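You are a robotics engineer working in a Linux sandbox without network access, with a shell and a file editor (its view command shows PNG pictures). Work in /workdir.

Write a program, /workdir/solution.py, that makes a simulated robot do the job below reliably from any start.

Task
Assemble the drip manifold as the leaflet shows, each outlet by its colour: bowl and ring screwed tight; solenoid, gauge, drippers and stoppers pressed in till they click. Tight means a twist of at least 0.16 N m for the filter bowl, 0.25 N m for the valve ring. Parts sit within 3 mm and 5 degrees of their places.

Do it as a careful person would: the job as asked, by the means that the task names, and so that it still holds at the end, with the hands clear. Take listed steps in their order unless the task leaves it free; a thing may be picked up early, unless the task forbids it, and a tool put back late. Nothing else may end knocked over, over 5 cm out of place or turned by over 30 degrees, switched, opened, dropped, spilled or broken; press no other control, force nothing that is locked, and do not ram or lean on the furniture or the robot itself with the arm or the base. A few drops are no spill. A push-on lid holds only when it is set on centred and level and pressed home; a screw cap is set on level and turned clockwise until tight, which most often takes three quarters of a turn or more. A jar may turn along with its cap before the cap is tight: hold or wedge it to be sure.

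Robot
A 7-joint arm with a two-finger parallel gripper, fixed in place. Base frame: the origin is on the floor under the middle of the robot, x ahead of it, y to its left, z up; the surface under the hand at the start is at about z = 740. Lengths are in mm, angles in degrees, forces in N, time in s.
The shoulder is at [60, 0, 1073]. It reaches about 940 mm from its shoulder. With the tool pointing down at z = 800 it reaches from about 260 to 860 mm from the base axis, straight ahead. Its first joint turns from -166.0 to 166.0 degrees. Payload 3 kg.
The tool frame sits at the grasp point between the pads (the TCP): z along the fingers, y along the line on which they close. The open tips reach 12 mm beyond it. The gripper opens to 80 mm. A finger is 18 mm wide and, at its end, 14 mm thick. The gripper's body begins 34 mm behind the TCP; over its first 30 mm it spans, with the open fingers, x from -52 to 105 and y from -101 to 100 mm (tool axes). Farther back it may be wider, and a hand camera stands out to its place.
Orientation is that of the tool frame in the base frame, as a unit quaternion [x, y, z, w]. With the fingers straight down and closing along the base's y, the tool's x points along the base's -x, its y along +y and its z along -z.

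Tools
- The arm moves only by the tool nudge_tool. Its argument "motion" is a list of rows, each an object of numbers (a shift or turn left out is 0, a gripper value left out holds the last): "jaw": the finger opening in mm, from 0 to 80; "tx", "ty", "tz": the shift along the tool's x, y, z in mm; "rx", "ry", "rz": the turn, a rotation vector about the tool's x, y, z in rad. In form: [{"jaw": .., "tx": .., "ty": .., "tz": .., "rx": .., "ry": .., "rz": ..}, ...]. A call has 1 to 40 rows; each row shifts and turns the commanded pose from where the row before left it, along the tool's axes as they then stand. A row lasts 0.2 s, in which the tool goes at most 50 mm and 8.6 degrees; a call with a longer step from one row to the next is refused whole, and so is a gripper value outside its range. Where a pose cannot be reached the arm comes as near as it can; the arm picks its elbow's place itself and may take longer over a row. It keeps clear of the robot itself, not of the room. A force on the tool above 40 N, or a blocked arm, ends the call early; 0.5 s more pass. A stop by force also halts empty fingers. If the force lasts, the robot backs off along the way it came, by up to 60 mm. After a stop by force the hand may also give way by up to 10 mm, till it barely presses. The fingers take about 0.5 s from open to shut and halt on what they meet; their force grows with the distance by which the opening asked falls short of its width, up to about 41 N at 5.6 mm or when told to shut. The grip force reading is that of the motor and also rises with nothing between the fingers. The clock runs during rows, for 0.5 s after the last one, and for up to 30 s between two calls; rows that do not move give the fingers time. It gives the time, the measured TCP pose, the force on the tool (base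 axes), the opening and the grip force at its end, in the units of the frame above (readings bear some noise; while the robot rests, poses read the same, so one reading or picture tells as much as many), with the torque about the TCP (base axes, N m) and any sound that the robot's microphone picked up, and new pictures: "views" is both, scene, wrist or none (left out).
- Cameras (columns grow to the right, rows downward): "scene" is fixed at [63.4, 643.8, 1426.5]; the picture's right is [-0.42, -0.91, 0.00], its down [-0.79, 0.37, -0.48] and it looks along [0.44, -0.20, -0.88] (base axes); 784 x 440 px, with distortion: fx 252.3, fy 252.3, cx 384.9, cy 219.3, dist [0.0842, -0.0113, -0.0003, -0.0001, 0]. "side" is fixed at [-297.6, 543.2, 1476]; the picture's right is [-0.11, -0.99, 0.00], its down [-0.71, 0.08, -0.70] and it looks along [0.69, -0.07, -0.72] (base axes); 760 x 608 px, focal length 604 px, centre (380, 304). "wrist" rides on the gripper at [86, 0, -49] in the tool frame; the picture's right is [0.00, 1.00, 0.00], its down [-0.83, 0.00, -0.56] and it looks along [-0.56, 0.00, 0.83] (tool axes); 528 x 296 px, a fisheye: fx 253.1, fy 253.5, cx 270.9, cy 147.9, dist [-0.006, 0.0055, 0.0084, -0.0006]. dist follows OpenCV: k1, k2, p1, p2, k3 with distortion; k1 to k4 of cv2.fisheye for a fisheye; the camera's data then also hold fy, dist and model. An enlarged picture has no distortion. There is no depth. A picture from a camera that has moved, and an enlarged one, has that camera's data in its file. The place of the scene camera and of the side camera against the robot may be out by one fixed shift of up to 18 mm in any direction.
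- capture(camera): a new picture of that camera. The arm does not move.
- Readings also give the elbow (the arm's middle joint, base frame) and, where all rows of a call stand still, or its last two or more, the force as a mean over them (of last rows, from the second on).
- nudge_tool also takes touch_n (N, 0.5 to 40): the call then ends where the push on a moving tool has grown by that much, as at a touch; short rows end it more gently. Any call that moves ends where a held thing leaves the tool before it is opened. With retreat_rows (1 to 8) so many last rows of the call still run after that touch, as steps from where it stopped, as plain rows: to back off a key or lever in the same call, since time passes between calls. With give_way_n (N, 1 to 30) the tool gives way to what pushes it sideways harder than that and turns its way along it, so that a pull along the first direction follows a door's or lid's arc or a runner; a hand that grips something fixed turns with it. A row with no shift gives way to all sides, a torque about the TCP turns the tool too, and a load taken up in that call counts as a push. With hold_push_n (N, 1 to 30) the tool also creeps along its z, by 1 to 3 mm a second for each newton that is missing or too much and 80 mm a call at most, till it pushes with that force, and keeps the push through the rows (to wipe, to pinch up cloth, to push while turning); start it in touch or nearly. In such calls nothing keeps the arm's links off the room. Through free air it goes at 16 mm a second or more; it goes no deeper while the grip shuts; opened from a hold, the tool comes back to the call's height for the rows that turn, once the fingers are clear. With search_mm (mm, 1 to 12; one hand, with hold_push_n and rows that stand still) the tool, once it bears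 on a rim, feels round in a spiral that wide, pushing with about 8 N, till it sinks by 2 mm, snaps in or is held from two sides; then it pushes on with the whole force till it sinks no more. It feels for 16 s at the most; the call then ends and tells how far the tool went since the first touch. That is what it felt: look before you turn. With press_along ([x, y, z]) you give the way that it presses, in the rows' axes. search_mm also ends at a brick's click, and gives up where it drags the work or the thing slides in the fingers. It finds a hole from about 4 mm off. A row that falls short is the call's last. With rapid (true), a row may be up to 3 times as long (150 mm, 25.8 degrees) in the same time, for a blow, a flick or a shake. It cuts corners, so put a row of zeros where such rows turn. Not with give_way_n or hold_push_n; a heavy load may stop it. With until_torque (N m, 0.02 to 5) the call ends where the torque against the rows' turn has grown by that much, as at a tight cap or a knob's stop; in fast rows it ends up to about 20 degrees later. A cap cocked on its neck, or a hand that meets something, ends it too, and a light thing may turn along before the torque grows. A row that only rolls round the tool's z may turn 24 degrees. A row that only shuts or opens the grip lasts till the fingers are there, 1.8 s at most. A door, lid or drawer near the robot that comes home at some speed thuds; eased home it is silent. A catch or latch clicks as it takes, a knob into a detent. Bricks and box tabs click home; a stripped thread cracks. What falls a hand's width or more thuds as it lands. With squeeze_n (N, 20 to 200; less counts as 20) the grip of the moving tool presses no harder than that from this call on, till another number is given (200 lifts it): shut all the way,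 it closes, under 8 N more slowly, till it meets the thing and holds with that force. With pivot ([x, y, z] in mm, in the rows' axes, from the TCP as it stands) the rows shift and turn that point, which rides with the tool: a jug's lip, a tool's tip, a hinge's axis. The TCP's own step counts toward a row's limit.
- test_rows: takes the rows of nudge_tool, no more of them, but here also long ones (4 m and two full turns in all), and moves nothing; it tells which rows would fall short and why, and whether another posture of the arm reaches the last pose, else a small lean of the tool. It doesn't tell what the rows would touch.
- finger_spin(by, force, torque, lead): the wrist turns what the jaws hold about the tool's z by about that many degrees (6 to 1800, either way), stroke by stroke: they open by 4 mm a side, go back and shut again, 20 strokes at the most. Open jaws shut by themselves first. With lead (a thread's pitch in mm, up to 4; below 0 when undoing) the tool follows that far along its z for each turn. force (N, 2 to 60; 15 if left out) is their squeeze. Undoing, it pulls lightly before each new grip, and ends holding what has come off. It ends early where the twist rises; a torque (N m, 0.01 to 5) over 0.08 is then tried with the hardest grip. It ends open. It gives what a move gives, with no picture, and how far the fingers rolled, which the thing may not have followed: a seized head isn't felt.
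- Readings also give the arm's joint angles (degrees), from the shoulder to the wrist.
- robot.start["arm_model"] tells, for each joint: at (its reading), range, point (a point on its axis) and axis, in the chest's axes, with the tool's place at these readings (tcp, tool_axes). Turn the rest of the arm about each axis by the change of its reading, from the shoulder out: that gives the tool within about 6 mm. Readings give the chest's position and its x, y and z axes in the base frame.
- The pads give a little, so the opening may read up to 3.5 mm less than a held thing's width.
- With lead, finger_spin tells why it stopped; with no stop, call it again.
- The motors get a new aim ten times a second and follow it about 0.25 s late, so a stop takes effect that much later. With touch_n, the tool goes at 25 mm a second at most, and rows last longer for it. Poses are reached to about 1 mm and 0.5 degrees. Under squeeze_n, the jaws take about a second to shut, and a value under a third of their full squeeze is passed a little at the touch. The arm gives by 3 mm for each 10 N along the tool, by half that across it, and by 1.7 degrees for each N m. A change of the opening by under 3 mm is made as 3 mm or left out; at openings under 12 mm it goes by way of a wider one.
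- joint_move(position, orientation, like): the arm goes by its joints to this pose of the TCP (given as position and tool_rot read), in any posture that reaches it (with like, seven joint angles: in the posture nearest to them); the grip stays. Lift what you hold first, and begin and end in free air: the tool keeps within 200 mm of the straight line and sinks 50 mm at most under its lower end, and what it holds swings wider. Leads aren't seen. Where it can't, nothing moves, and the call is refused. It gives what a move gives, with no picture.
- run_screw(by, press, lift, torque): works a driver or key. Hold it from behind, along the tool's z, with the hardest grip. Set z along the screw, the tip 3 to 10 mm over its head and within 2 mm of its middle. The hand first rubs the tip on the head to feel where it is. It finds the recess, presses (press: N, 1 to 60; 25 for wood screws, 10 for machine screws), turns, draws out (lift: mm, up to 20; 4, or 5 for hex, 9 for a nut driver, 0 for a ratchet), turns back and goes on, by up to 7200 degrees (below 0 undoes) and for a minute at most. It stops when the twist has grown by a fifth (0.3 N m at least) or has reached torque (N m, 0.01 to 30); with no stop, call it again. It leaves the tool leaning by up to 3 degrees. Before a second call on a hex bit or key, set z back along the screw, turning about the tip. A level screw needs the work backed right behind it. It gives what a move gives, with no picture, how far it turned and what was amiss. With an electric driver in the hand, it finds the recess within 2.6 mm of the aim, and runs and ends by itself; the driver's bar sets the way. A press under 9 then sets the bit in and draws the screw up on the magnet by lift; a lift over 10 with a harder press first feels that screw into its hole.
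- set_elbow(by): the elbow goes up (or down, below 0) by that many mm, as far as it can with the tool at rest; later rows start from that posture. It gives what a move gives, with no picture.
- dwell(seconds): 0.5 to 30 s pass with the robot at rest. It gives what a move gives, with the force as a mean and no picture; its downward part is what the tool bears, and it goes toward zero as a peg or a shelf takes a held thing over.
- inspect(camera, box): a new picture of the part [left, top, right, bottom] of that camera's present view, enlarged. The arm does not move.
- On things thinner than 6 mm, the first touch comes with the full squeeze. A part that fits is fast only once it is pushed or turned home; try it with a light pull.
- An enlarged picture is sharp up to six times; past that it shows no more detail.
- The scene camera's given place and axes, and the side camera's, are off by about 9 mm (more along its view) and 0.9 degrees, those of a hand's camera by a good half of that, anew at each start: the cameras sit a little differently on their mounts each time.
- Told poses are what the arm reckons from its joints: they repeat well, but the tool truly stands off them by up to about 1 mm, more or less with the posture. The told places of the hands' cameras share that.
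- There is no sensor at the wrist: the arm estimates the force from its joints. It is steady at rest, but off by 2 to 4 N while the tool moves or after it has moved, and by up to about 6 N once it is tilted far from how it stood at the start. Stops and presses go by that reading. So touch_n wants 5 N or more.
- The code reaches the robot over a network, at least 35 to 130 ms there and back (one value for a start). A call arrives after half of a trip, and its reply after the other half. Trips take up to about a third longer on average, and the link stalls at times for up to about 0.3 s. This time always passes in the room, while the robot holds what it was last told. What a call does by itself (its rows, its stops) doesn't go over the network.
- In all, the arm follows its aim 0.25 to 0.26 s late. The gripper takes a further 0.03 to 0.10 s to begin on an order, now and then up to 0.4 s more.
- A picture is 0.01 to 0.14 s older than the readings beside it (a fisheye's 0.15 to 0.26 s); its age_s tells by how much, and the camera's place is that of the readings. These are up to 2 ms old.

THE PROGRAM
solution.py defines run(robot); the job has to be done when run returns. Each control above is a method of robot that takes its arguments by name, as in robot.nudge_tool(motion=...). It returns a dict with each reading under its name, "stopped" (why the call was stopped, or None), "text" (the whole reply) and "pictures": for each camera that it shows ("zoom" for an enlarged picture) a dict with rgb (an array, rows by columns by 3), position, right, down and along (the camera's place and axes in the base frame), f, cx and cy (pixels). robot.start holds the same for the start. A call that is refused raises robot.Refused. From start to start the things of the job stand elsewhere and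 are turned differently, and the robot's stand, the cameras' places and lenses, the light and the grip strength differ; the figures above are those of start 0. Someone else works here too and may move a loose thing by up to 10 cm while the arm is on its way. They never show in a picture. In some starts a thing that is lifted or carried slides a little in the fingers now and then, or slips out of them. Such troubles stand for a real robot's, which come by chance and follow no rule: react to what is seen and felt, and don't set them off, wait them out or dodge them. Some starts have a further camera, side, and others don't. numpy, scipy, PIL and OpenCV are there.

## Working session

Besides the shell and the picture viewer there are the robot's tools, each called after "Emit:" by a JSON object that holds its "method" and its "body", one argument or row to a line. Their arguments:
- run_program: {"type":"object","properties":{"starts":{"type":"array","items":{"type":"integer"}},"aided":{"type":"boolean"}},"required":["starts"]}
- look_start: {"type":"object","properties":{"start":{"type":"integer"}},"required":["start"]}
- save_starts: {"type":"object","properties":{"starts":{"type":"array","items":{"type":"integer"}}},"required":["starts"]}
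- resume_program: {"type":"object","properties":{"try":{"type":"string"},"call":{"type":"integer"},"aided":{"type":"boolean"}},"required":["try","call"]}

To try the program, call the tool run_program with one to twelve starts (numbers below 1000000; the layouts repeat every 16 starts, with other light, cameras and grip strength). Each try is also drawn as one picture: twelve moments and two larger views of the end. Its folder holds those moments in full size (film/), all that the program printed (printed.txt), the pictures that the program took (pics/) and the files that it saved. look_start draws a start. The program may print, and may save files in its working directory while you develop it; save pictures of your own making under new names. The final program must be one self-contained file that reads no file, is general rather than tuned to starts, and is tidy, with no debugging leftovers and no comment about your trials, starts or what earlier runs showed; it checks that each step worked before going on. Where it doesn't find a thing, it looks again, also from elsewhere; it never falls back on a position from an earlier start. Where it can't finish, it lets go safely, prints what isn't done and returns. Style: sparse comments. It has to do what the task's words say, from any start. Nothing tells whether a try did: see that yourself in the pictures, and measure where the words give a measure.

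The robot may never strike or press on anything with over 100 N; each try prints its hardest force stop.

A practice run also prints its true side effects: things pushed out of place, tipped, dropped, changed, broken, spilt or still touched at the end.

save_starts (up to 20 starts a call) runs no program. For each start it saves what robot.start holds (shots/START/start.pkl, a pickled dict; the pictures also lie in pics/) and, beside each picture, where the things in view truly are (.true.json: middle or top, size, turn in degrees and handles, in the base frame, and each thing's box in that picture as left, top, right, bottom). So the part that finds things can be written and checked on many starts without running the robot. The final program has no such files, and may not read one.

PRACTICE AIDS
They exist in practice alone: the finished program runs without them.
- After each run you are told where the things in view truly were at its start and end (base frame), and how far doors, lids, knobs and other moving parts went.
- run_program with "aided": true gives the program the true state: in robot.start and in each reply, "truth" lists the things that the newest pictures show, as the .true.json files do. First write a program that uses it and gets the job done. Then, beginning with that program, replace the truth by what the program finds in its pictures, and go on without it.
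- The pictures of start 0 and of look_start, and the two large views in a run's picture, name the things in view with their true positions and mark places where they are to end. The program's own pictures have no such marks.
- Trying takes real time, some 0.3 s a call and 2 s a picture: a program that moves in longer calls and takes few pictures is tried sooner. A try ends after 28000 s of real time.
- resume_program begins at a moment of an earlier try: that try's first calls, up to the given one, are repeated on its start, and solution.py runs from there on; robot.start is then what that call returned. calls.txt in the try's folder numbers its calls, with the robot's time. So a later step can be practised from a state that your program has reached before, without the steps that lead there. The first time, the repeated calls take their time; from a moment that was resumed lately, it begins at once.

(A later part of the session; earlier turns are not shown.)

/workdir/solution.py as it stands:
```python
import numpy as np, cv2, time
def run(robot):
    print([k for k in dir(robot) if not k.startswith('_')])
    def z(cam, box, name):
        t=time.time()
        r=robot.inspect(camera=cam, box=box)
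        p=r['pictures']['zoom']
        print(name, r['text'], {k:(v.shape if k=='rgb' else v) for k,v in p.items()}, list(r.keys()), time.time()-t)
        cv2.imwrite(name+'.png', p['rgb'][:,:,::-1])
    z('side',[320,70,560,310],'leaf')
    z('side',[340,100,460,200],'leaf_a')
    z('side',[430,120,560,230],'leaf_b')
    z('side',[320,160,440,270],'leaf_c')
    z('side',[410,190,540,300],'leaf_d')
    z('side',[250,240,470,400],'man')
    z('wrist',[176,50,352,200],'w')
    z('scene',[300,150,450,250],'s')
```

View /workdir/m0.png

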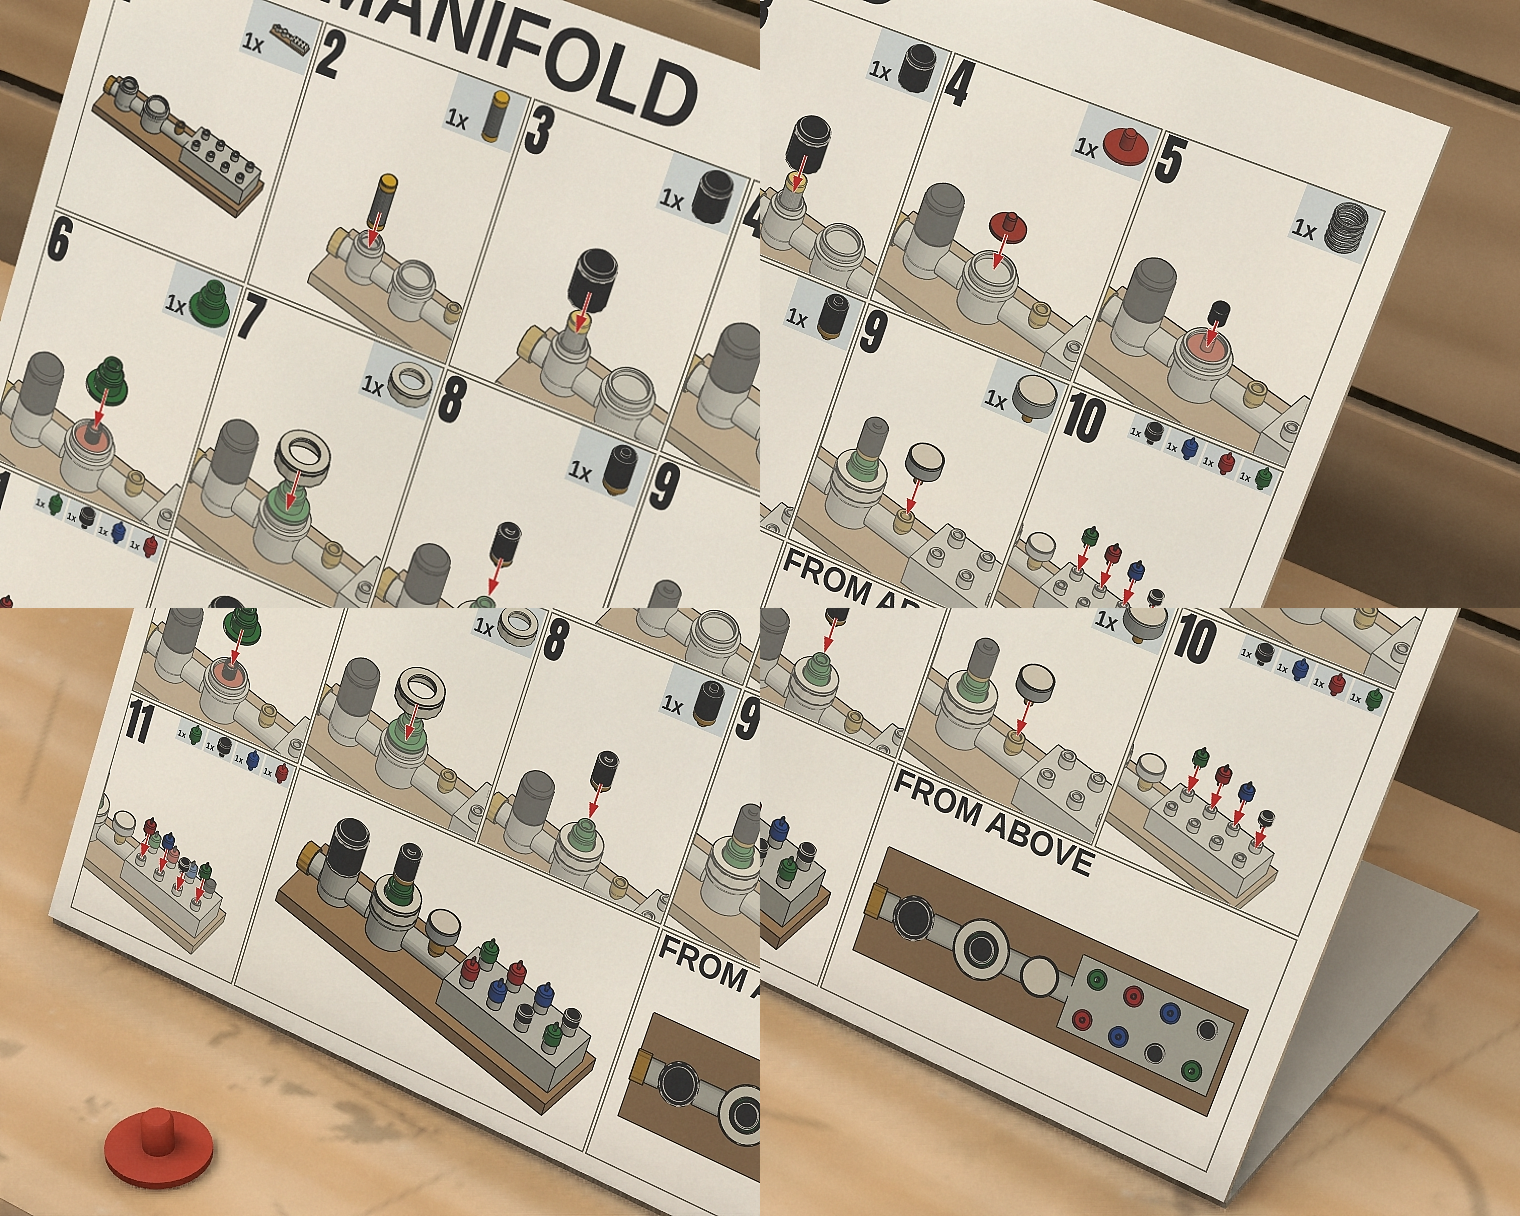

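View /workdir/runs/002_start6/man.png

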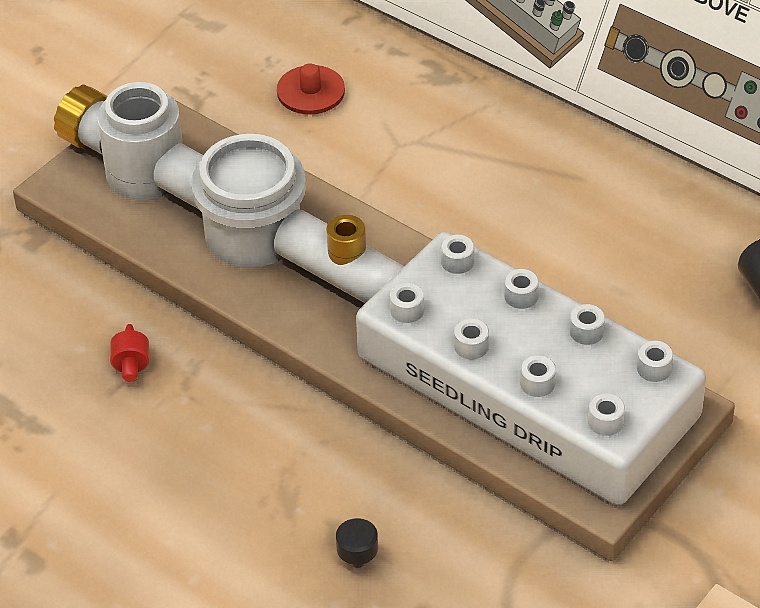

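View /workdir/runs/002_start6/film.png

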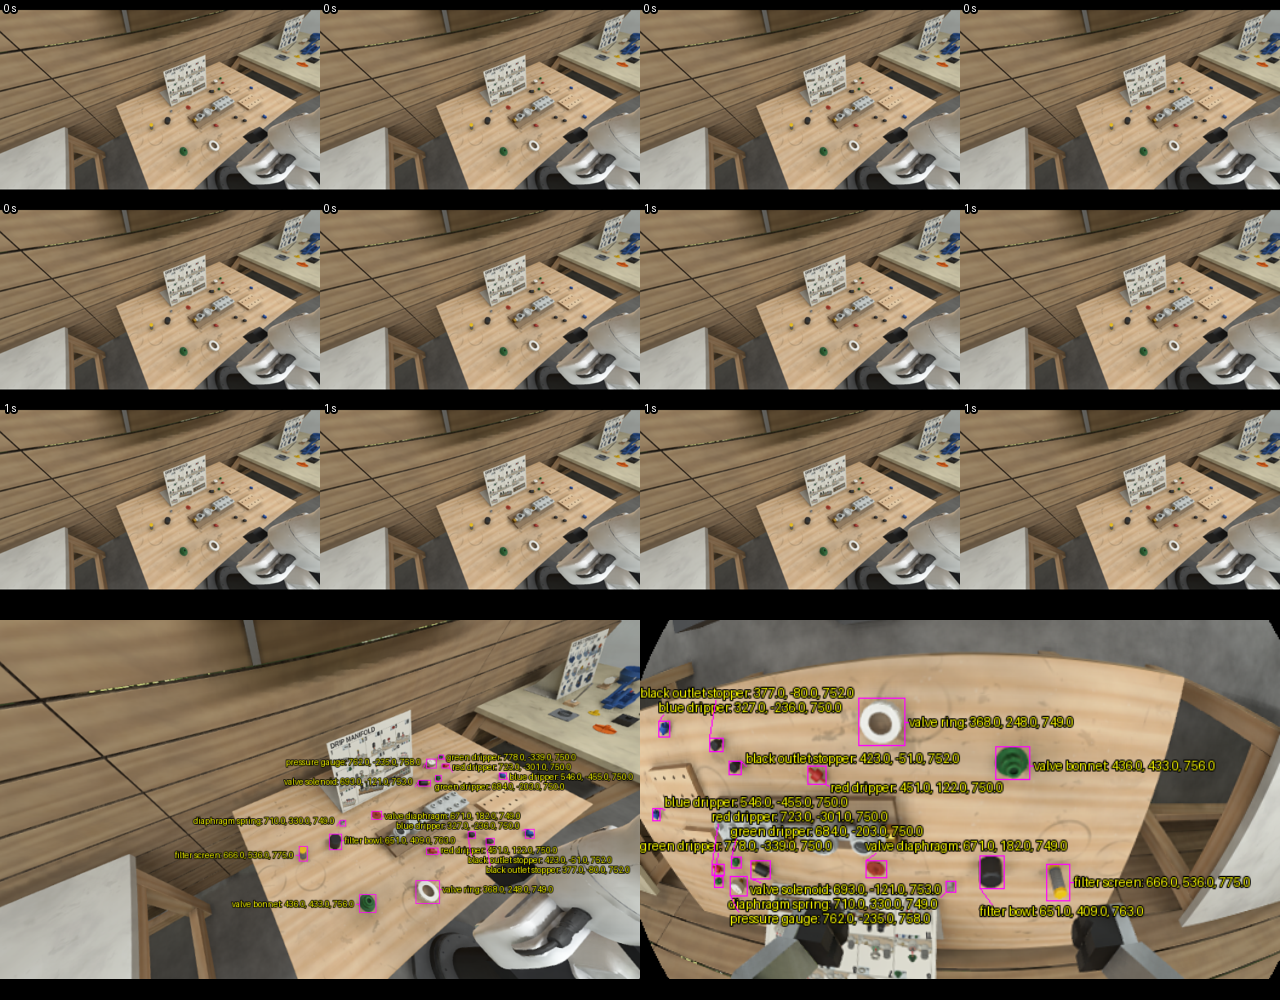

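```bash
mkdir -p /workdir/dev && cd /workdir/dev && cat > xlib.py <<'EOF'
import numpy as np, cv2, time, pickle
from scipy.spatial.transform import Rotation as Rot
np.set_printoptions(precision=2, suppress=True, linewidth=200)
def unit(v):
    v=np.asarray(v,float); return v/np.linalg.norm(v,axis=-1,keepdims=True)
def rotv(v): return Rot.from_rotvec(v).as_matrix()
def logR(R): return Rot.from_matrix(R).as_rotvec()
def down(yaw, pitch=0., roll=0.):
    """tool x points along yaw (deg); pitch>0 raises the camera side"""
    a=np.radians(yaw); x=np.array([np.cos(a),np.sin(a),0]); z=np.array([0,0,-1.])
    R=np.column_stack([x,np.cross(z,x),z])
    return R@rotv([0,np.radians(pitch),0])@rotv([np.radians(roll),0,0])
def camR(p): return np.column_stack([p['right'],p['down'],p['along']])
def project(p,X):
    c=(np.asarray(X,float)-p['position'])@camR(p)
    m=p.get('model'); fy=p.get('fy',p['f'])
    if m=='fisheye':
        r=np.hypot(c[...,0],c[...,1])+1e-12; t=np.arctan2(r,c[...,2]); k=p['dist']
        s=t*(1+k[0]*t**2+k[1]*t**4+k[2]*t**6+k[3]*t**8)/r
        x,y=c[...,0]*s,c[...,1]*s
    else:
        x,y=c[...,0]/c[...,2],c[...,1]/c[...,2]
        if m=='radial':
            k=p['dist']; r2=x*x+y*y; s=1+k[0]*r2+k[1]*r2**2+k[4]*r2**3
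            x,y=x*s+2*k[2]*x*y+k[3]*(r2+2*x*x),y*s+k[2]*(r2+2*y*y)+2*k[3]*x*y
    return np.stack([p['f']*x+p['cx'],fy*y+p['cy']],-1)
def ray(p,uv):
    uv=np.asarray(uv,float).reshape(-1,1,2)
    K=np.array([[p['f'],0,p['cx']],[0,p.get('fy',p['f']),p['cy']],[0,0,1]])
    m=p.get('model')
    if m=='fisheye': n=cv2.fisheye.undistortPoints(uv,K,np.array(p['dist'],float))
    else: n=cv2.undistortPoints(uv,K,np.array(p['dist'],float) if m else None)
    n=n.reshape(-1,2)
    return unit(np.c_[n,np.ones(len(n))]@camR(p).T)
def onplane(p,uv,z):
    d=ray(p,uv); o=np.array(p['position']); return o+d*((z-o[2])/d[:,2])[:,None]
CAM=np.array([85.5,0,-49.2]); ALONG=np.array([-0.5626,0,0.8267])
class X:
    def __init__(s,robot):
        s.r=robot; s.last=robot.start; s.pics={}; s.log=open('log.txt','w')
        s.w=robot.start['pictures'].get('wrist') if 'pictures' in robot.start else None
    def say(s,*a): print(*a,file=s.log,flush=True)
    @property
    def p(s): return np.array(s.last['position'],float)
    @property
    def R(s): return Rot.from_quat(s.last['tool_rot']).as_matrix()
    def rows(s,p,R,step=40,ang=7,p0=None,R0=None):
        p0=s.p if p0 is None else p0; R0=s.R if R0 is None else R0
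        w=logR(R0.T@R); d=np.asarray(p,float)-p0
        n=max(1,int(np.ceil(max(np.linalg.norm(d)/step,np.degrees(np.linalg.norm(w))/ang))))
        out=[]
        for i in range(n):
            t=(R0@rotv(w*i/n)).T@d/n
            out.append(dict(zip(['tx','ty','tz','rx','ry','rz'],map(float,np.r_[t,w/n]))))
        return out
    def nudge(s,rows,**k):
        t=time.time()
        s.last=s.r.nudge_tool(motion=rows,**k)
        s.say('nudge',len(rows),k,'real %.2f'%(time.time()-t),'|',s.last['text'].replace('\n','; ').split('chest position')[0], '| stopped:',s.last['stopped'])
        return s.last
    def go(s,p,R=None,step=40,ang=7,jaw=None,**k):
        R=s.R if R is None else R
        rows=s.rows(p,R,step,ang)
        if jaw is not None: rows[0]['jaw']=jaw
        while rows:
            s.nudge(rows[:40],**k); rows=rows[40:]
            if s.last['stopped']: break
        s.say('   err',s.p-p,np.degrees(logR(s.R@R.T)))
        return s.last
    def jaw(s,w,**k): return s.nudge([{'jaw':w}],**k)
    def keep(s,name,p):
        p=dict(p); p['tcp']=s.p; p['R']=s.R; p['q']=s.last['joint angles']; p['width']=s.last['gripper_width']
        s.pics[name]=p; cv2.imwrite(name+'.png',p['rgb'][:,:,::-1]); return p
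    def cap(s,name,cam='wrist'):
        p=s.r.capture(camera=cam)['pictures'][cam]
        if cam=='wrist': s.w=p
        return s.keep(name,p)
    def wristnow(s):
        w=dict(s.w); R=s.R
        w['position']=s.p+R@CAM; w['along']=R@ALONG; w['right']=R[:,1]; w['down']=np.cross(w['along'],w['right']); return w
    def zoom(s,name,P,size,cam='wrist'):
        c=s.wristnow() if cam=='wrist' else s.r.start['pictures'][cam]
        uv=project(c,P); h=c['f']*size/2/np.linalg.norm(P-np.array(c['position']))
        H,W=c['rgb'].shape[:2]
        box=[max(0,uv[0]-h),max(0,uv[1]-h),min(W,uv[0]+h),min(H,uv[1]+h)]
        r=s.r.inspect(camera=cam,box=[int(round(b)) for b in box])
        p=r['pictures']['zoom']; s.say('zoom',name,np.array(box),r['text'],p['f'],p['cx'],p['cy'],p['rgb'].shape)
        return s.keep(name,p)
    def lookpose(s,P,dist,yaw,pitch=0,roll=0):
        R=down(yaw,pitch,roll); return np.asarray(P)-R@(ALONG*dist+CAM),R
    def done(s): pickle.dump(s.pics,open('pics.pkl','wb'))
EOF
python3 -c "
from xlib import *
import json
p=json.load(open('../runs/002_start6/pics/006_zoom.json'))
print(onplane(p,[[457,246],[521,281],[587,317],[655,355],[407,295],[471,331],[538,369],[607,407]],800))
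print(onplane(p,[[137,100],[247,162],[346,228]],800))
print(onplane(p,[[310,92],[128,352],[357,540]],750))
"
```

```text
[[ 568.47  -12.22  800.  ]
 [ 568.21  -52.27  800.  ]
 [ 568.    -92.32  800.  ]
 [ 567.3  -132.68  800.  ]
 [ 526.55  -12.52  800.  ]
 [ 526.37  -52.15  800.  ]
 [ 526.03  -92.51  800.  ]
 [ 526.27 -132.41  800.  ]]
[[552.46 191.51 800.  ]
 [551.35 112.67 800.  ]
 [544.69  40.75 800.  ]]
[[654.79 157.47 750.  ]
 [444.98 106.59 750.  ]
 [422.31 -61.78 750.  ]]
```

```bash
cd /workdir/dev && cat > e1.py <<'EOF'
def run(robot):
    x=X(robot)
    M=np.array([552,-60,795.])
    p,R=x.lookpose([552,30,790],380,180,15)
    x.go(p,R); x.nudge([{}]*2)
    x.cap('ov0'); 
    r=robot.inspect(camera='wrist',box=[0,0,528,296]); x.keep('ov0z',r['pictures']['zoom']); x.say(r['text'])
    x.zoom('ov0m',np.array([552,30,790.]),420)
    x.zoom('hand0',x.p+[0,0,60],330,'side')
    i=0
    for yaw,pitch,roll,d in [(180,0,0,230),(180,30,0,230),(130,10,0,230),(90,20,0,230),(230,10,0,230),(270,20,0,230),(180,20,20,230),(180,20,-20,230)]:
        p,R=x.lookpose(M,d,yaw,pitch,roll)
        x.go(p,R); x.nudge([{}]*2)
        x.zoom('blk%d'%i,M,200)
        if i in (0,3,5): x.zoom('hand%d'%(i+1),x.p+[0,0,60],330,'side')
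        i+=1
    M=np.array([555,130,795.]); i=0
    for yaw,pitch,roll,d in [(180,30,0,230),(180,-5,0,230),(110,10,0,230),(250,10,0,230)]:
        p,R=x.lookpose(M,d,yaw,pitch,roll)
        x.go(p,R); x.nudge([{}]*2)
        x.zoom('val%d'%i,M,220); i+=1
    x.done()
EOF
cat xlib.py e1.py > ../solution.py
```

```text
(no output)
```

Emit:
{"method": "run_program", "body": {
  "starts": [6]
}}

```text
start 6: the program ran to its end; ended at 46 s after 45 calls; force stops 0; side effects: none; picture: runs/003_start6/film.png
truly, at the start (base frame, mm): filter screen middle [666.0, 536.0, 775.0], turned -60.0 degrees; valve diaphragm middle [671.0, 182.0, 749.0], turned -95.0 degrees; diaphragm spring middle [710.0, 330.0, 749.0], turned -179.0 degrees; valve bonnet middle [436.0, 433.0, 756.0], turned -40.0 degrees; filter bowl middle [651.0, 409.0, 763.0], turned 149.0 degrees; valve ring middle [368.0, 248.0, 749.0], turned 130.0 degrees; valve solenoid middle [693.0, -121.0, 753.0], turned -120.0 degrees; pressure gauge middle [762.0, -235.0, 758.0], turned 113.0 degrees; red dripper middle [451.0, 122.0, 750.0], turned 139.0 degrees; blue dripper middle [327.0, -236.0, 750.0], turned -48.0 degrees; black outlet stopper middle [423.0, -51.0, 752.0], turned -57.0 degrees; green dripper middle [778.0, -339.0, 750.0], turned 115.0 degrees; green dripper middle [684.0, -203.0, 750.0], turned 136.0 degrees; red dripper middle [723.0, -301.0, 750.0], turned -21.0 degrees; blue dripper middle [546.0, -455.0, 750.0], turned -118.0 degrees; black outlet stopper middle [377.0, -80.0, 752.0], turned -77.0 degrees
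truly, at the end (base frame, mm): filter screen middle [666.0, 536.0, 775.0], turned -60.0 degrees; valve diaphragm middle [671.0, 182.0, 749.0], turned -95.0 degrees; diaphragm spring middle [710.0, 330.0, 749.0], turned -179.0 degrees; valve bonnet middle [436.0, 433.0, 756.0], turned -40.0 degrees; filter bowl middle [651.0, 409.0, 763.0], turned 149.0 degrees; valve ring middle [368.0, 248.0, 749.0], turned 130.0 degrees; valve solenoid middle [693.0, -121.0, 753.0], turned -120.0 degrees; pressure gauge middle [762.0, -235.0, 758.0], turned 113.0 degrees; red dripper middle [451.0, 122.0, 750.0], turned 139.0 degrees; blue dripper middle [327.0, -236.0, 750.0], turned -48.0 degrees; black outlet stopper middle [423.0, -51.0, 752.0], turned -57.0 degrees; green dripper middle [778.0, -339.0, 750.0], turned 115.0 degrees; green dripper middle [684.0, -203.0, 750.0], turned 136.0 degrees; red dripper middle [723.0, -301.0, 750.0], turned -21.0 degrees; blue dripper middle [546.0, -455.0, 750.0], turned -118.0 degrees; black outlet stopper middle [377.0, -80.0, 752.0], turned -77.0 degrees
```

```bash
cd /workdir; head -30 runs/003_start6/log.txt | cut -c1-420; cat > dev/mont.py <<'EOF'
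import sys,cv2,numpy as np
def mont(ims,cols,size=None,out='/workdir/m0.png'):
    if size: ims=[cv2.resize(i,None,fx=size/max(i.shape[:2]),fy=size/max(i.shape[:2]),interpolation=cv2.INTER_AREA) for i in ims]
    h=max(i.shape[0] for i in ims); w=max(i.shape[1] for i in ims)
    rows=(len(ims)+cols-1)//cols
    o=np.zeros((rows*h,cols*w,3),np.uint8)
    for k,i in enumerate(ims): o[k//cols*h:k//cols*h+i.shape[0],k%cols*w:k%cols*w+i.shape[1]]=i
    cv2.imwrite(out,o)
if __name__=='__main__':
    d=sys.argv[1]; cols=int(sys.argv[2]); size=int(sys.argv[3])
    mont([cv2.imread(f'{d}/{n}.png') for n in sys.argv[4:]],cols,size)
EOF
python3 dev/mont.py runs/003_start6 3 0 ov0 ov0z ov0m blk0 blk1 blk3
```

```text
nudge 10 {} real 1.98 | time: 2.6; position: [496.5, 29.8, 1079.5]; tool_rot: [0.001, 0.992, 0.001, -0.13]; contact_force: [-0.1, 0.0, -0.1]; moment: [0.08, 0.01, -0.19]; gripper_width: 80.0; grip_force: 0.1; joint angles: [41.7, -12.9, -36.0, 126.6, -5.6, 78.8, 9.3]; elbow: [88.2, -40.0, 1396.1]; joints allow a turn about the tool's z of: [110.0, -270.0];  | stopped: None
   err [-0.16 -0.2   0.38] [ 0.1  -0.07 -0.13]
nudge 2 {} real 0.77 | time: 3.5; position: [495.9, 30.3, 1079.6]; tool_rot: [0.001, 0.992, -0.001, -0.129]; contact_force: [-0.1, -0.3, -0.2]; mean force: [-0.12, -0.32, -0.28]; moment: [0.1, -0.02, -0.13]; gripper_width: 80.0; grip_force: 0.1; joint angles: [41.7, -13.0, -35.8, 126.7, -5.8, 78.7, 9.5]; elbow: [88.2, -40.0, 1396.1]; joints allow a turn about the tool's z of: [110.0, -270.0];  | stopped: None
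0.49 times; it has an f, cx and cy of its own
zoom ov0m [131.53   7.99 410.86 287.32] 1.49 times; it has an f, cx and cy of its own 377.8 262.4 264.8 (528, 528, 3)
zoom hand0 [205.81  25.88 444.37 264.44] 2.55 times; it has an f, cx and cy of its own 1664.5 520.5 710.2 (608, 760, 3)
nudge 5 {} real 1.04 | time: 5.3; position: [507.9, -59.5, 935.6]; tool_rot: [-0.003, 1.0, 0.002, -0.003]; contact_force: [0.0, 0.5, 0.5]; moment: [0.07, -0.04, 0.01]; gripper_width: 80.0; grip_force: 0.0; joint angles: [38.6, -5.1, -46.7, 145.2, -5.5, 38.8, -3.9]; elbow: [120.0, -29.1, 1393.0]; joints allow a turn about the tool's z of: [120.0, -240.0];  | stopped: None
   err [-0.2   0.5  -0.34] [0.23 0.34 0.34]
nudge 2 {} real 1.11 | time: 6.3; position: [508.1, -59.3, 935.5]; tool_rot: [-0.002, 1.0, 0.002, -0.003]; contact_force: [0.3, 0.7, 0.7]; mean force: [0.32, 0.7, 0.64]; moment: [0.01, 0.04, 0.06]; gripper_width: 80.0; grip_force: 0.1; joint angles: [38.6, -5.1, -46.6, 145.3, -5.7, 38.7, -3.7]; elbow: [119.1, -28.8, 1392.9]; joints allow a turn about the tool's z of: [120.0, -240.0];  | stopped: None
zoom blk0 [159.22  39.01 379.41 259.2 ] 2.09 times; it has an f, cx and cy of its own 527.9 269.1 260.7 (528, 528, 3)
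zoom hand1 [270.58 134.83 496.95 361.2 ] 2.69 times; it has an f, cx and cy of its own 1752.9 369.2 454.7 (608, 760, 3)
nudge 5 {} real 1.01 | time: 8.0; position: [584.7, -60.8, 939.7]; tool_rot: [0.001, 0.966, 0.001, -0.257]; contact_force: [-0.6, -0.1, -1.1]; moment: [0.07, 0.06, -0.2]; gripper_width: 80.0; grip_force: 0.0; joint angles: [31.8, 29.8, -42.7, 104.2, 14.0, 83.7, -17.3]; elbow: [267.8, 63.2, 1317.1]; joints allow a turn about the tool's z of: [160.0, -200.0];  | stopped: None
   err [ 0.25 -0.8   0.69] [ 0.08 -0.2  -0.14]
nudge 2 {} real 0.51 | time: 9.0; position: [584.7, -60.5, 939.5]; tool_rot: [0.001, 0.967, 0.001, -0.256]; contact_force: [-0.7, 0.0, -1.2]; mean force: [-0.68, 0.08, -1.24]; moment: [0.06, 0.1, -0.2]; gripper_width: 80.0; grip_force: 0.1; joint angles: [31.9, 29.8, -42.7, 104.3, 13.9, 83.5, -17.3]; elbow: [267.8, 63.2, 1317.1]; joints allow a turn about the tool's z of: [160.0, -200.0];  | stopped: None
zoom blk1 [161.19  36.71 381.08 256.6 ] 2.08 times; it has an f, cx and cy of its own 527.6 263.6 266.3 (528, 528, 3)
nudge 8 {} real 1.24 | time: 11.2; position: [540.2, -45.2, 940.6]; tool_rot: [0.422, 0.902, 0.037, -0.079]; contact_force: [-0.1, 0.8, -0.5]; moment: [0.01, 0.04, 0.09]; gripper_width: 80.0; grip_force: 0.1; joint angles: [45.9, 5.8, -53.4, 133.7, 14.7, 51.2, 32.4]; elbow: [164.0, 12.1, 1381.9]; joints allow a turn about the tool's z of: [110.0, -240.0];  | stopped: None
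   err [ 0.26  0.43 -0.82] [ 0.01  0.   -0.15]
nudge 2 {} real 1.26 | time: 12.1; position: [540.4, -45.5, 940.7]; tool_rot: [0.421, 0.903, 0.037, -0.079]; contact_force: [0.0, 0.4, -0.5]; mean force: [0.07, 0.43, -0.48]; moment: [0.04, 0.11, 0.03]; gripper_width: 80.0; grip_force: 0.1; joint angles: [45.8, 5.9, -53.3, 133.7, 14.7, 51.3, 32.2]; elbow: [164.0, 12.1, 1381.9]; joints allow a turn about the tool's z of: [110.0, -240.0];  | stopped: None
zoom blk2 [159.97  37.66 380.77 258.45] 2.08 times; it has an f, cx and cy of its own 525.7 265.0 263.6 (528, 528, 3)
nudge 6 {} real 0.93 | time: 14.0; position: [552.2, -67.0, 942.5]; tool_rot: [0.698, 0.695, 0.121, -0.122]; contact_force: [0.2, 2.0, -0.7]; moment: [-0.14, 0.05, -0.17]; gripper_width: 80.0; grip_force: 0.0; joint angles: [44.2, 9.0, -57.7, 132.3, 34.3, 53.3, 53.3]; elbow: [175.0, 15.0, 1378.1]; joints allow a turn about the tool's z of: [80.0, -260.0];  | stopped: None
   err [ 0.2  -0.05  0.04] [-0.21  0.12 -0.23]
nudge 2 {} real 0.52 | time: 14.9; position: [552.1, -67.3, 942.7]; tool_rot: [0.698, 0.696, 0.121, -0.123]; contact_force: [0.3, 1.9, -0.7]; mean force: [0.27, 1.97, -0.68]; moment: [-0.17, 0.14, -0.15]; gripper_width: 80.0; grip_force: 0.2; joint angles: [44.2, 9.0, -57.8, 132.2, 34.1, 53.5, 53.4]; elbow: [175.0, 15.0, 1378.1]; joints allow a turn about the tool's z of: [80.0, -260.0];  | stopped: None
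zoom blk3 [161.28  37.05 381.33 257.1 ] 2.08 times; it has an f, cx and cy of its own 527.6 263.6 266.3 (528, 528, 3)
zoom hand4 [294.96 119.74 516.85 341.64] 2.74 times; it has an f, cx and cy of its own 1784.5 308.8 503.9 (608, 760, 3)
nudge 21 {} real 2.51 | time: 19.8; position: [540.4, -73.8, 941.3]; tool_rot: [-0.423, 0.902, -0.04, -0.081]; contact_force: [-0.1, 0.3, -0.3]; moment: [0.17, -0.22, 0.05]; gripper_width: 80.0; grip_force: 0.0; joint angles: [38.9, 4.3, -45.4, 134.8, -7.5, 47.9, -51.5]; elbow: [160.0, 5.1, 1384.1]; joints allow a turn about the tool's z of: [210.0, -150.0];  | stopped: None
   err [ 0.46  0.57 -0.12] [-0.41  0.07  0.27]
nudge 2 {} real 1.36 | time: 20.8; position: [540.2, -73.9, 941.5]; tool_rot: [-0.421, 0.903, -0.039, -0.08]; contact_force: [-0.1, 0.7, 0.3]; mean force: [-0.25, 0.49, 0.29]; moment: [0.12, -0.23, 0.08]; gripper_width: 80.0; grip_force: 0.0; joint angles: [38.9, 4.3, -45.4, 134.8, -7.5, 48.0, -51.4]; elbow: [160.1, 5.9, 1384.2]; joints allow a turn about the tool's z of: [210.0, -150.0];  | stopped: None
zoom blk4 [161.24  37.86 381.32 257.94] 2.09 times; it has an f, cx and cy of its own 528.7 263.6 263.6 (528, 528, 3)
nudge 6 {} real 1.03 | time: 22.6; position: [551.6, -53.0, 942.5]; tool_rot: [0.698, -0.695, 0.122, 0.119]; contact_force: [1.0, -0.5, 0.3]; moment: [0.2, -0.14, -0.14]; gripper_width: 80.0; grip_force: 0.1; joint angles: [40.1, 3.2, -41.9, 137.2, -26.5, 42.6, -72.0]; elbow: [156.0, 8.9, 1384.9]; joints allow a turn about the tool's z of: [190.0, -130.0];  | stopped: None
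   err [-0.4   0.05  0.04] [ 0.37 -0.2   0.28]
```

View /workdir/m0.png

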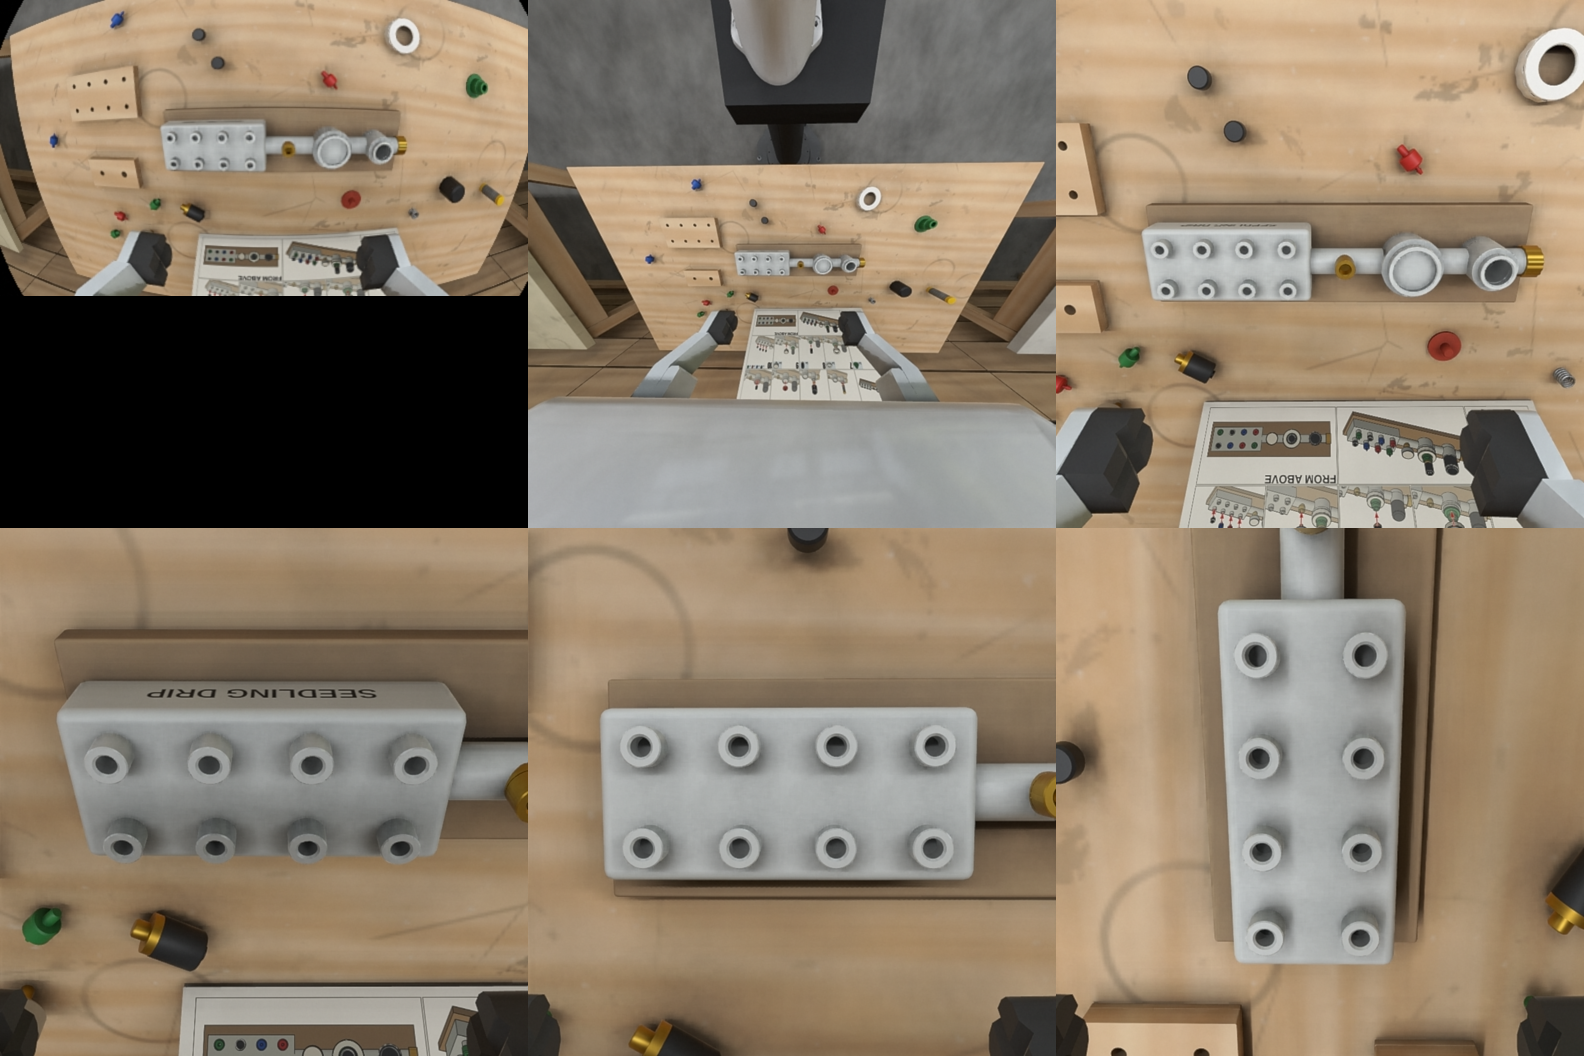

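```bash
cd /workdir; python3 dev/mont.py runs/003_start6 2 0 hand0 hand1 hand4 hand6
```

```text
(no output)
```

View /workdir/m0.png

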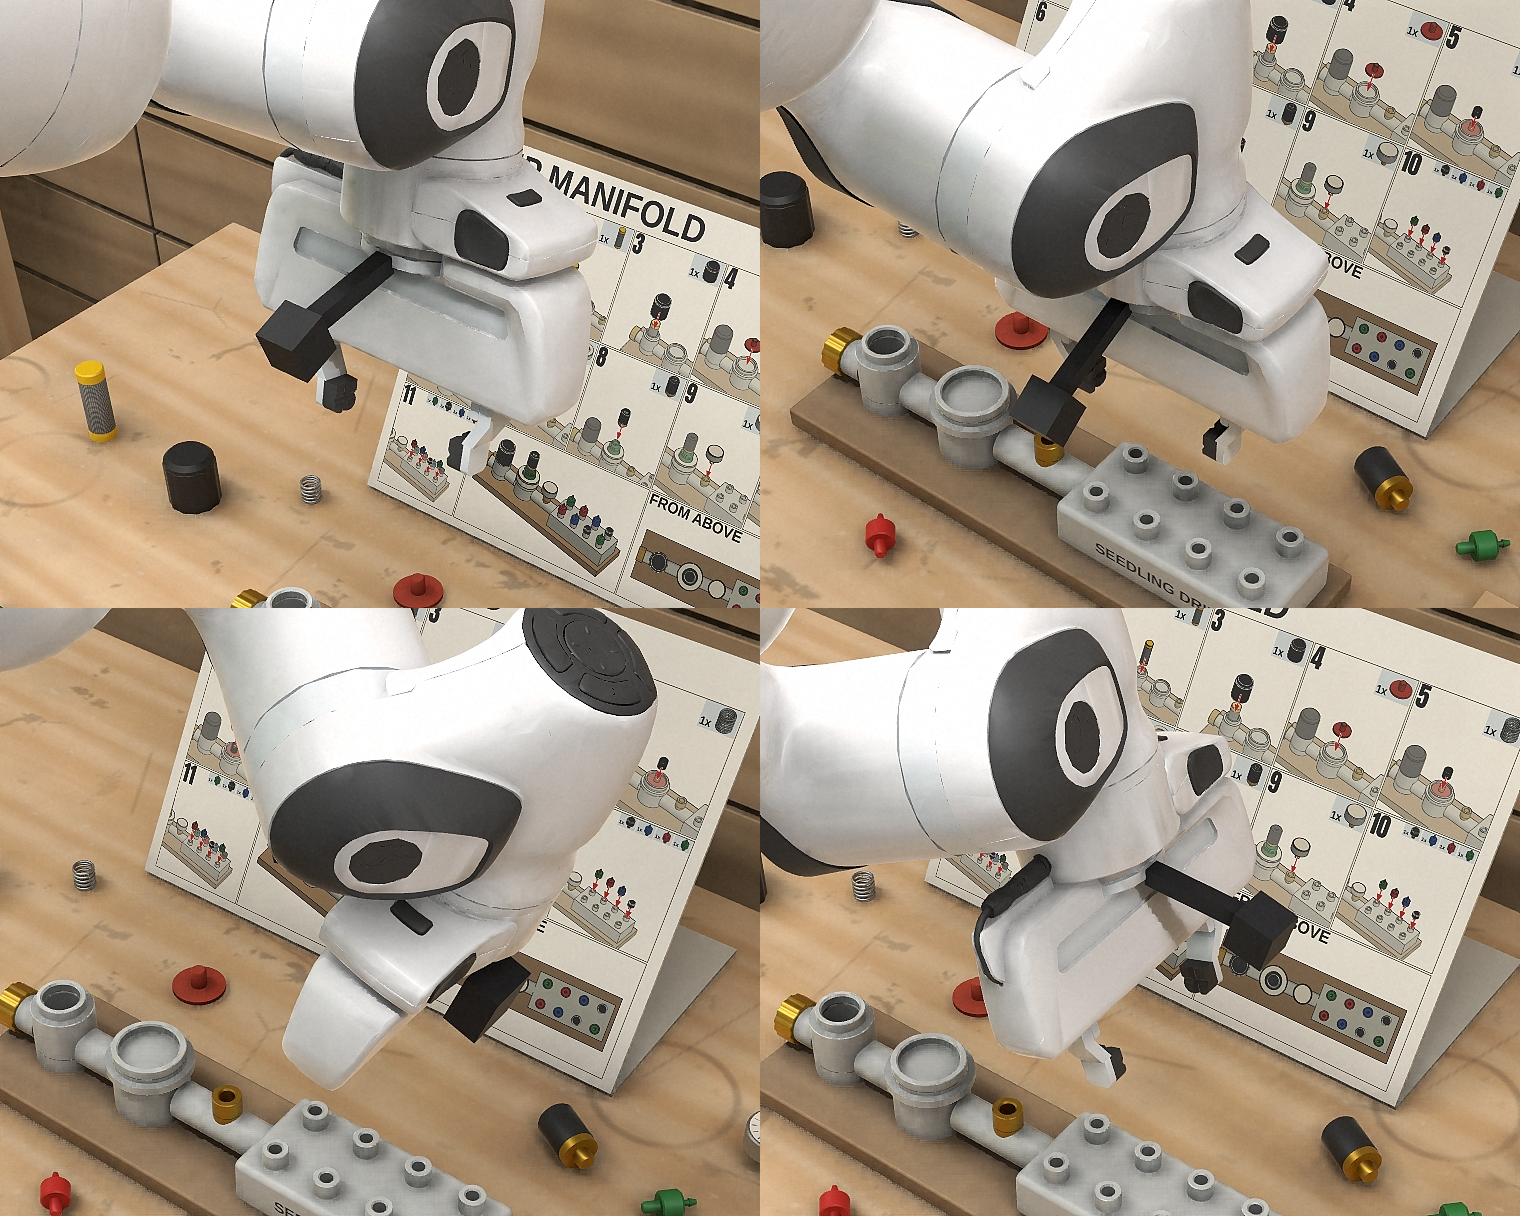

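```bash
cd /workdir/dev; cat > cal0.py <<'EOF'
from xlib import *
from scipy.optimize import least_squares
from scipy.ndimage import map_coordinates, gaussian_filter
P=pickle.load(open('../runs/003_start6/pics.pkl','rb'))
names=[k for k in P if k.startswith('blk')]
def corr(p,e):
    q=dict(p); C=camR(p); q['position']=np.array(p['position'])+C@e[:3]; C=C@rotv(np.radians(e[3:6]))
    q['right'],q['down'],q['along']=C.T; return q
def holes(m,sx=40,sy=42):
    c,s=np.cos(np.radians(m[3])),np.sin(np.radians(m[3]))
    L=np.array([[(i-1.5)*sx,(j-.5)*sy] for j in (0,1) for i in range(4)])
    return np.c_[m[0]+c*L[:,0]-s*L[:,1],m[1]+s*L[:,0]+c*L[:,1],np.full(8,m[2])]
m=np.array([552,-60,795,-90.]); e=np.zeros(6)
obs={}
for n in names:
    p=P[n]; g=gaussian_filter(p['rgb'].astype(float).mean(2),1.5)
    dog=gaussian_filter(g,12)-gaussian_filter(g,5)
    uv=project(p,holes(m)); o=[]
    for u,v in uv.astype(int):
        w=dog[max(v-30,0):v+30,max(u-30,0):u+30]; a,b=np.unravel_index(w.argmax(),w.shape); o.append([max(u-30,0)+b+.5,max(v-30,0)+a+.5])
    obs[n]=np.array(o)
def res(x): return np.concatenate([(project(corr(P[n],x[4:]),holes(x[:4]))-obs[n]).ravel() for n in names])
r=least_squares(res,np.r_[m,e],loss='soft_l1',f_scale=2); print(r.x,np.median(abs(r.fun)))
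x=np.r_[r.x,40,42,4.2,8]
A=np.linspace(0,2*np.pi,32,endpoint=False); U=np.c_[np.cos(A),np.sin(A),0*A]
for it,w in enumerate([5,4,3,2]):
    E={}
    for n in names:
        p=corr(P[n],x[4:10]); g=gaussian_filter(p['rgb'].astype(float).mean(2),.8); H=holes(x[:4],*x[10:12])
        a=project(p,H[:,None]+x[12]*U).reshape(-1,2); t=unit((project(p,H[:,None]+x[12]*np.roll(U,-1,0))-project(p,H[:,None]+x[12]*np.roll(U,1,0))).reshape(-1,2))
        nn=np.c_[t[:,1],-t[:,0]]; c=np.repeat(project(p,H),32,0); nn*=np.sign(((a-c)*nn).sum(1))[:,None]
        s=np.arange(-w,w+.01,.25); S=a[:,None]+s[None,:,None]*nn[:,None]-.5
        v=map_coordinates(g,[S[...,1],S[...,0]],order=3); d=np.gradient(v,axis=1); k=d.argmax(1)
        ok=(k>0)&(k<len(s)-1)&(d.max(1)>1)
        E[n]=(a+s[k][:,None]*nn,nn,ok)
    def res(x):
        out=[]
        for n in names:
            a=project(corr(P[n],x[4:10]),holes(x[:4],*x[10:12])[:,None]+x[12]*U).reshape(-1,2); b,nn,ok=E[n]
            out.append(((a-b)*nn).sum(1)[ok])
        return np.concatenate(out)
    r=least_squares(res,x,loss='soft_l1',f_scale=.5); x=r.x; print(x,np.median(abs(r.fun)),len(r.fun))
for n in names:
    b,nn,ok=E[n]
    def r1(m): return ((project(corr(P[n],x[4:10]),holes(m,*x[10:12])[:,None]+x[12]*U).reshape(-1,2)-b)*nn).sum(1)[ok]
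    r=least_squares(r1,x[:4],loss='soft_l1',f_scale=.5); print(n,r.x-x[:4],np.median(abs(r.fun)), P[n]['R'].T@(P[n]['position']-P[n]['tcp']), np.degrees(logR(P[n]['R'].T@camR(P[n]))))
J=least_squares(res,x,loss='soft_l1',f_scale=.5).jac
np.save('cal6.npy',x)
EOF
python3 cal0.py
```

```text
[550.27 -60.06 806.31 -90.88   6.48  -1.55   3.44   0.31  -1.21   0.69] 0.4917179224525796
[550.71 -60.04 805.66 -90.23   4.93  -3.43  -1.78  -0.06  -0.79   0.11  40.96  42.99   4.29   8.  ] 0.19281014790287848 2048
[550.72 -60.04 805.63 -90.22   4.94  -3.4   -1.11  -0.06  -0.8    0.09  40.84  42.87   4.29   8.  ] 0.20803199208880385 2048
[550.72 -60.05 805.65 -90.2    4.93  -3.35  -1.41  -0.05  -0.8    0.07  40.89  42.92   4.3    8.  ] 0.2447058831758448 2037
[550.72 -60.05 805.67 -90.2    4.94  -3.32  -1.76  -0.04  -0.8    0.07  40.95  42.98   4.3    8.  ] 0.24044195955521266 2044
blk0 [-0.01  0.13  0.2  -0.04] 0.08877007915117381 [ 85.4    0.14 -49.29] [-26.95 -26.91  87.06]
blk1 [-0.05 -0.03  0.09  0.  ] 0.09712008475427422 [ 85.85  -0.   -49.73] [-26.83 -26.81  87.12]
blk2 [-0.02 -0.   -0.17 -0.03] 0.08791175976545228 [ 85.57   0.22 -49.38] [-26.81 -26.73  87.07]
blk3 [ 0.04 -0.06 -0.22 -0.  ] 0.09196817178129474 [ 85.82   0.41 -49.5 ] [-26.84 -26.77  87.05]
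blk4 [0.04 0.14 0.17 0.  ] 0.09717672533925356 [ 85.81  -0.6  -49.78] [-26.85 -26.82  87.04]
blk5 [-0.03 -0.1  -0.04  0.01] 0.07198057123983193 [ 86.34  -0.46 -49.5 ] [-26.73 -26.88  87.17]
blk6 [-0.03  0.01  0.05  0.01] 0.0555084816740406 [ 85.64  -0.36 -49.76] [-26.91 -26.75  87.08]
blk7 [-0.06 -0.18 -0.08  0.03] 0.09877186732241239 [ 85.67  -0.04 -49.6 ] [-26.87 -26.88  87.07]
```

```bash
cd /workdir/dev && python3 - <<'EOF'
s=open('xlib.py').read()
s=s.replace("""    def lookpose(s,P,dist,yaw,pitch=0,roll=0):
        R=down(yaw,pitch,roll); return np.asarray(P)-R@(ALONG*dist+CAM),R""","""    def lookpose(s,P,dist,yaw,pitch=0,roll=0,off=0):
        R=down(yaw,pitch,roll); return np.asarray(P)-R@(rotv([0,-np.radians(off),0])@ALONG*dist+CAM),R
    def hop(s,p,R,z=930):
        if s.p[2]<z-5: s.go([*s.p[:2],z])
        s.go([p[0],p[1],max(z,p[2])],R); s.go(p,R); s.nudge([{}]*2)""")
s=s.replace("s.last['text'].replace('\\n','; ').split('chest position')[0]","s.last['text'].replace('\\n','; ').replace('contact_','').replace('gripper_','').replace('position','p').replace('joint angles','q').replace('tool_rot','r')")
open('xlib.py','w').write(s)
EOF
cat > e2.py <<'EOF'
def run(robot):
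    x=X(robot)
    side=robot.start['pictures']['side']
    # hand, side on
    P=np.array([400,0,1080.]); a=unit(P-side['position'])
    for nm,ax in (('handy',1),('handx',0)):
        r=unit(np.cross([0,0,1],a)); z=np.cross(r,a)
        if z[2]>0: z=-z
        R=np.column_stack([np.cross(a,z),a,z]) if ax==1 else np.column_stack([-a,np.cross(z,-a),z])
        x.go(P,R); x.nudge([{}]*2); x.zoom(nm,x.p-50*R[:,2],260,'side')
        x.jaw(20); x.zoom(nm+'f',x.p-15*R[:,2],110,'side'); x.jaw(80)
    x.go([450,0,1000],down(180))
    for i in range(3): x.nudge([{}])
    x.last=robot.dwell(seconds=2); x.say(x.last['text'].replace('\n','; '))
    for d in (0.2,0.2,0.2,0.5,0.5,1,-0.2,-0.2,-0.5,-0.5): x.nudge([{'ty':d},{}])
    for w in (20,0,40):
        x.jaw(w); x.nudge([{}]); x.cap('f%d'%w); x.zoom('fz%d'%w,x.p+[0,0,-6],34 if w<30 else 60)
    x.jaw(80)
    M=np.array([551,-60,805.])
    for i,(d,off,dy) in enumerate([(170,0,0),(400,0,0),(250,-15,0),(250,10,0),(250,0,120),(250,0,-120)]):
        p,R=x.lookpose(M+[0,dy,0],d,180,25,0,off); x.hop(p,R); x.zoom('blk1%d'%i,M,180)
    for nm,P,sz in [('out',[530,-120,805],40),('gport',[551,52,805],45),('valve',[551,122,800],80),('filt',[551,202,800],75)]:
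        for j,(yaw,pitch,d,off) in enumerate([(180,0,170,10),(180,30,150,0)]):
            p,R=x.lookpose(P,d,yaw,pitch,0,off); x.hop(p,R,900); x.zoom(nm+str(j),np.array(P),sz)
    parts=[('screen',[666,536,775],90,215),('dia',[671,182,749],55,180),('spring',[710,330,749],35,200),('bonnet',[436,433,756],65,180),('bowl',[651,409,763],70,200),('ring',[368,248,749],75,180),
      ('red',[451,122,750],50,240),('stop',[423,-51,752],40,180),('sol',[693,-121,753],65,130),('gauge',[762,-235,758],60,160),('green',[684,-203,750],50,226),('blue',[327,-236,750],50,170),('rack8',[450,-250,760],200,180),('rack2',[600,-260,760],130,180)]
    for nm,P,sz,yaw in parts:
        for j,(pitch,d,off) in enumerate([(0,230 if sz>65 else 190,18),(30,230 if sz>65 else 170,0)]):
            p,R=x.lookpose(P,d,yaw,pitch,0,off); x.hop(p,R,900); x.zoom(nm+str(j),np.array(P),sz)
    x.done()
EOF
cat xlib.py e2.py > ../solution.py
```

```text
(no output)
```

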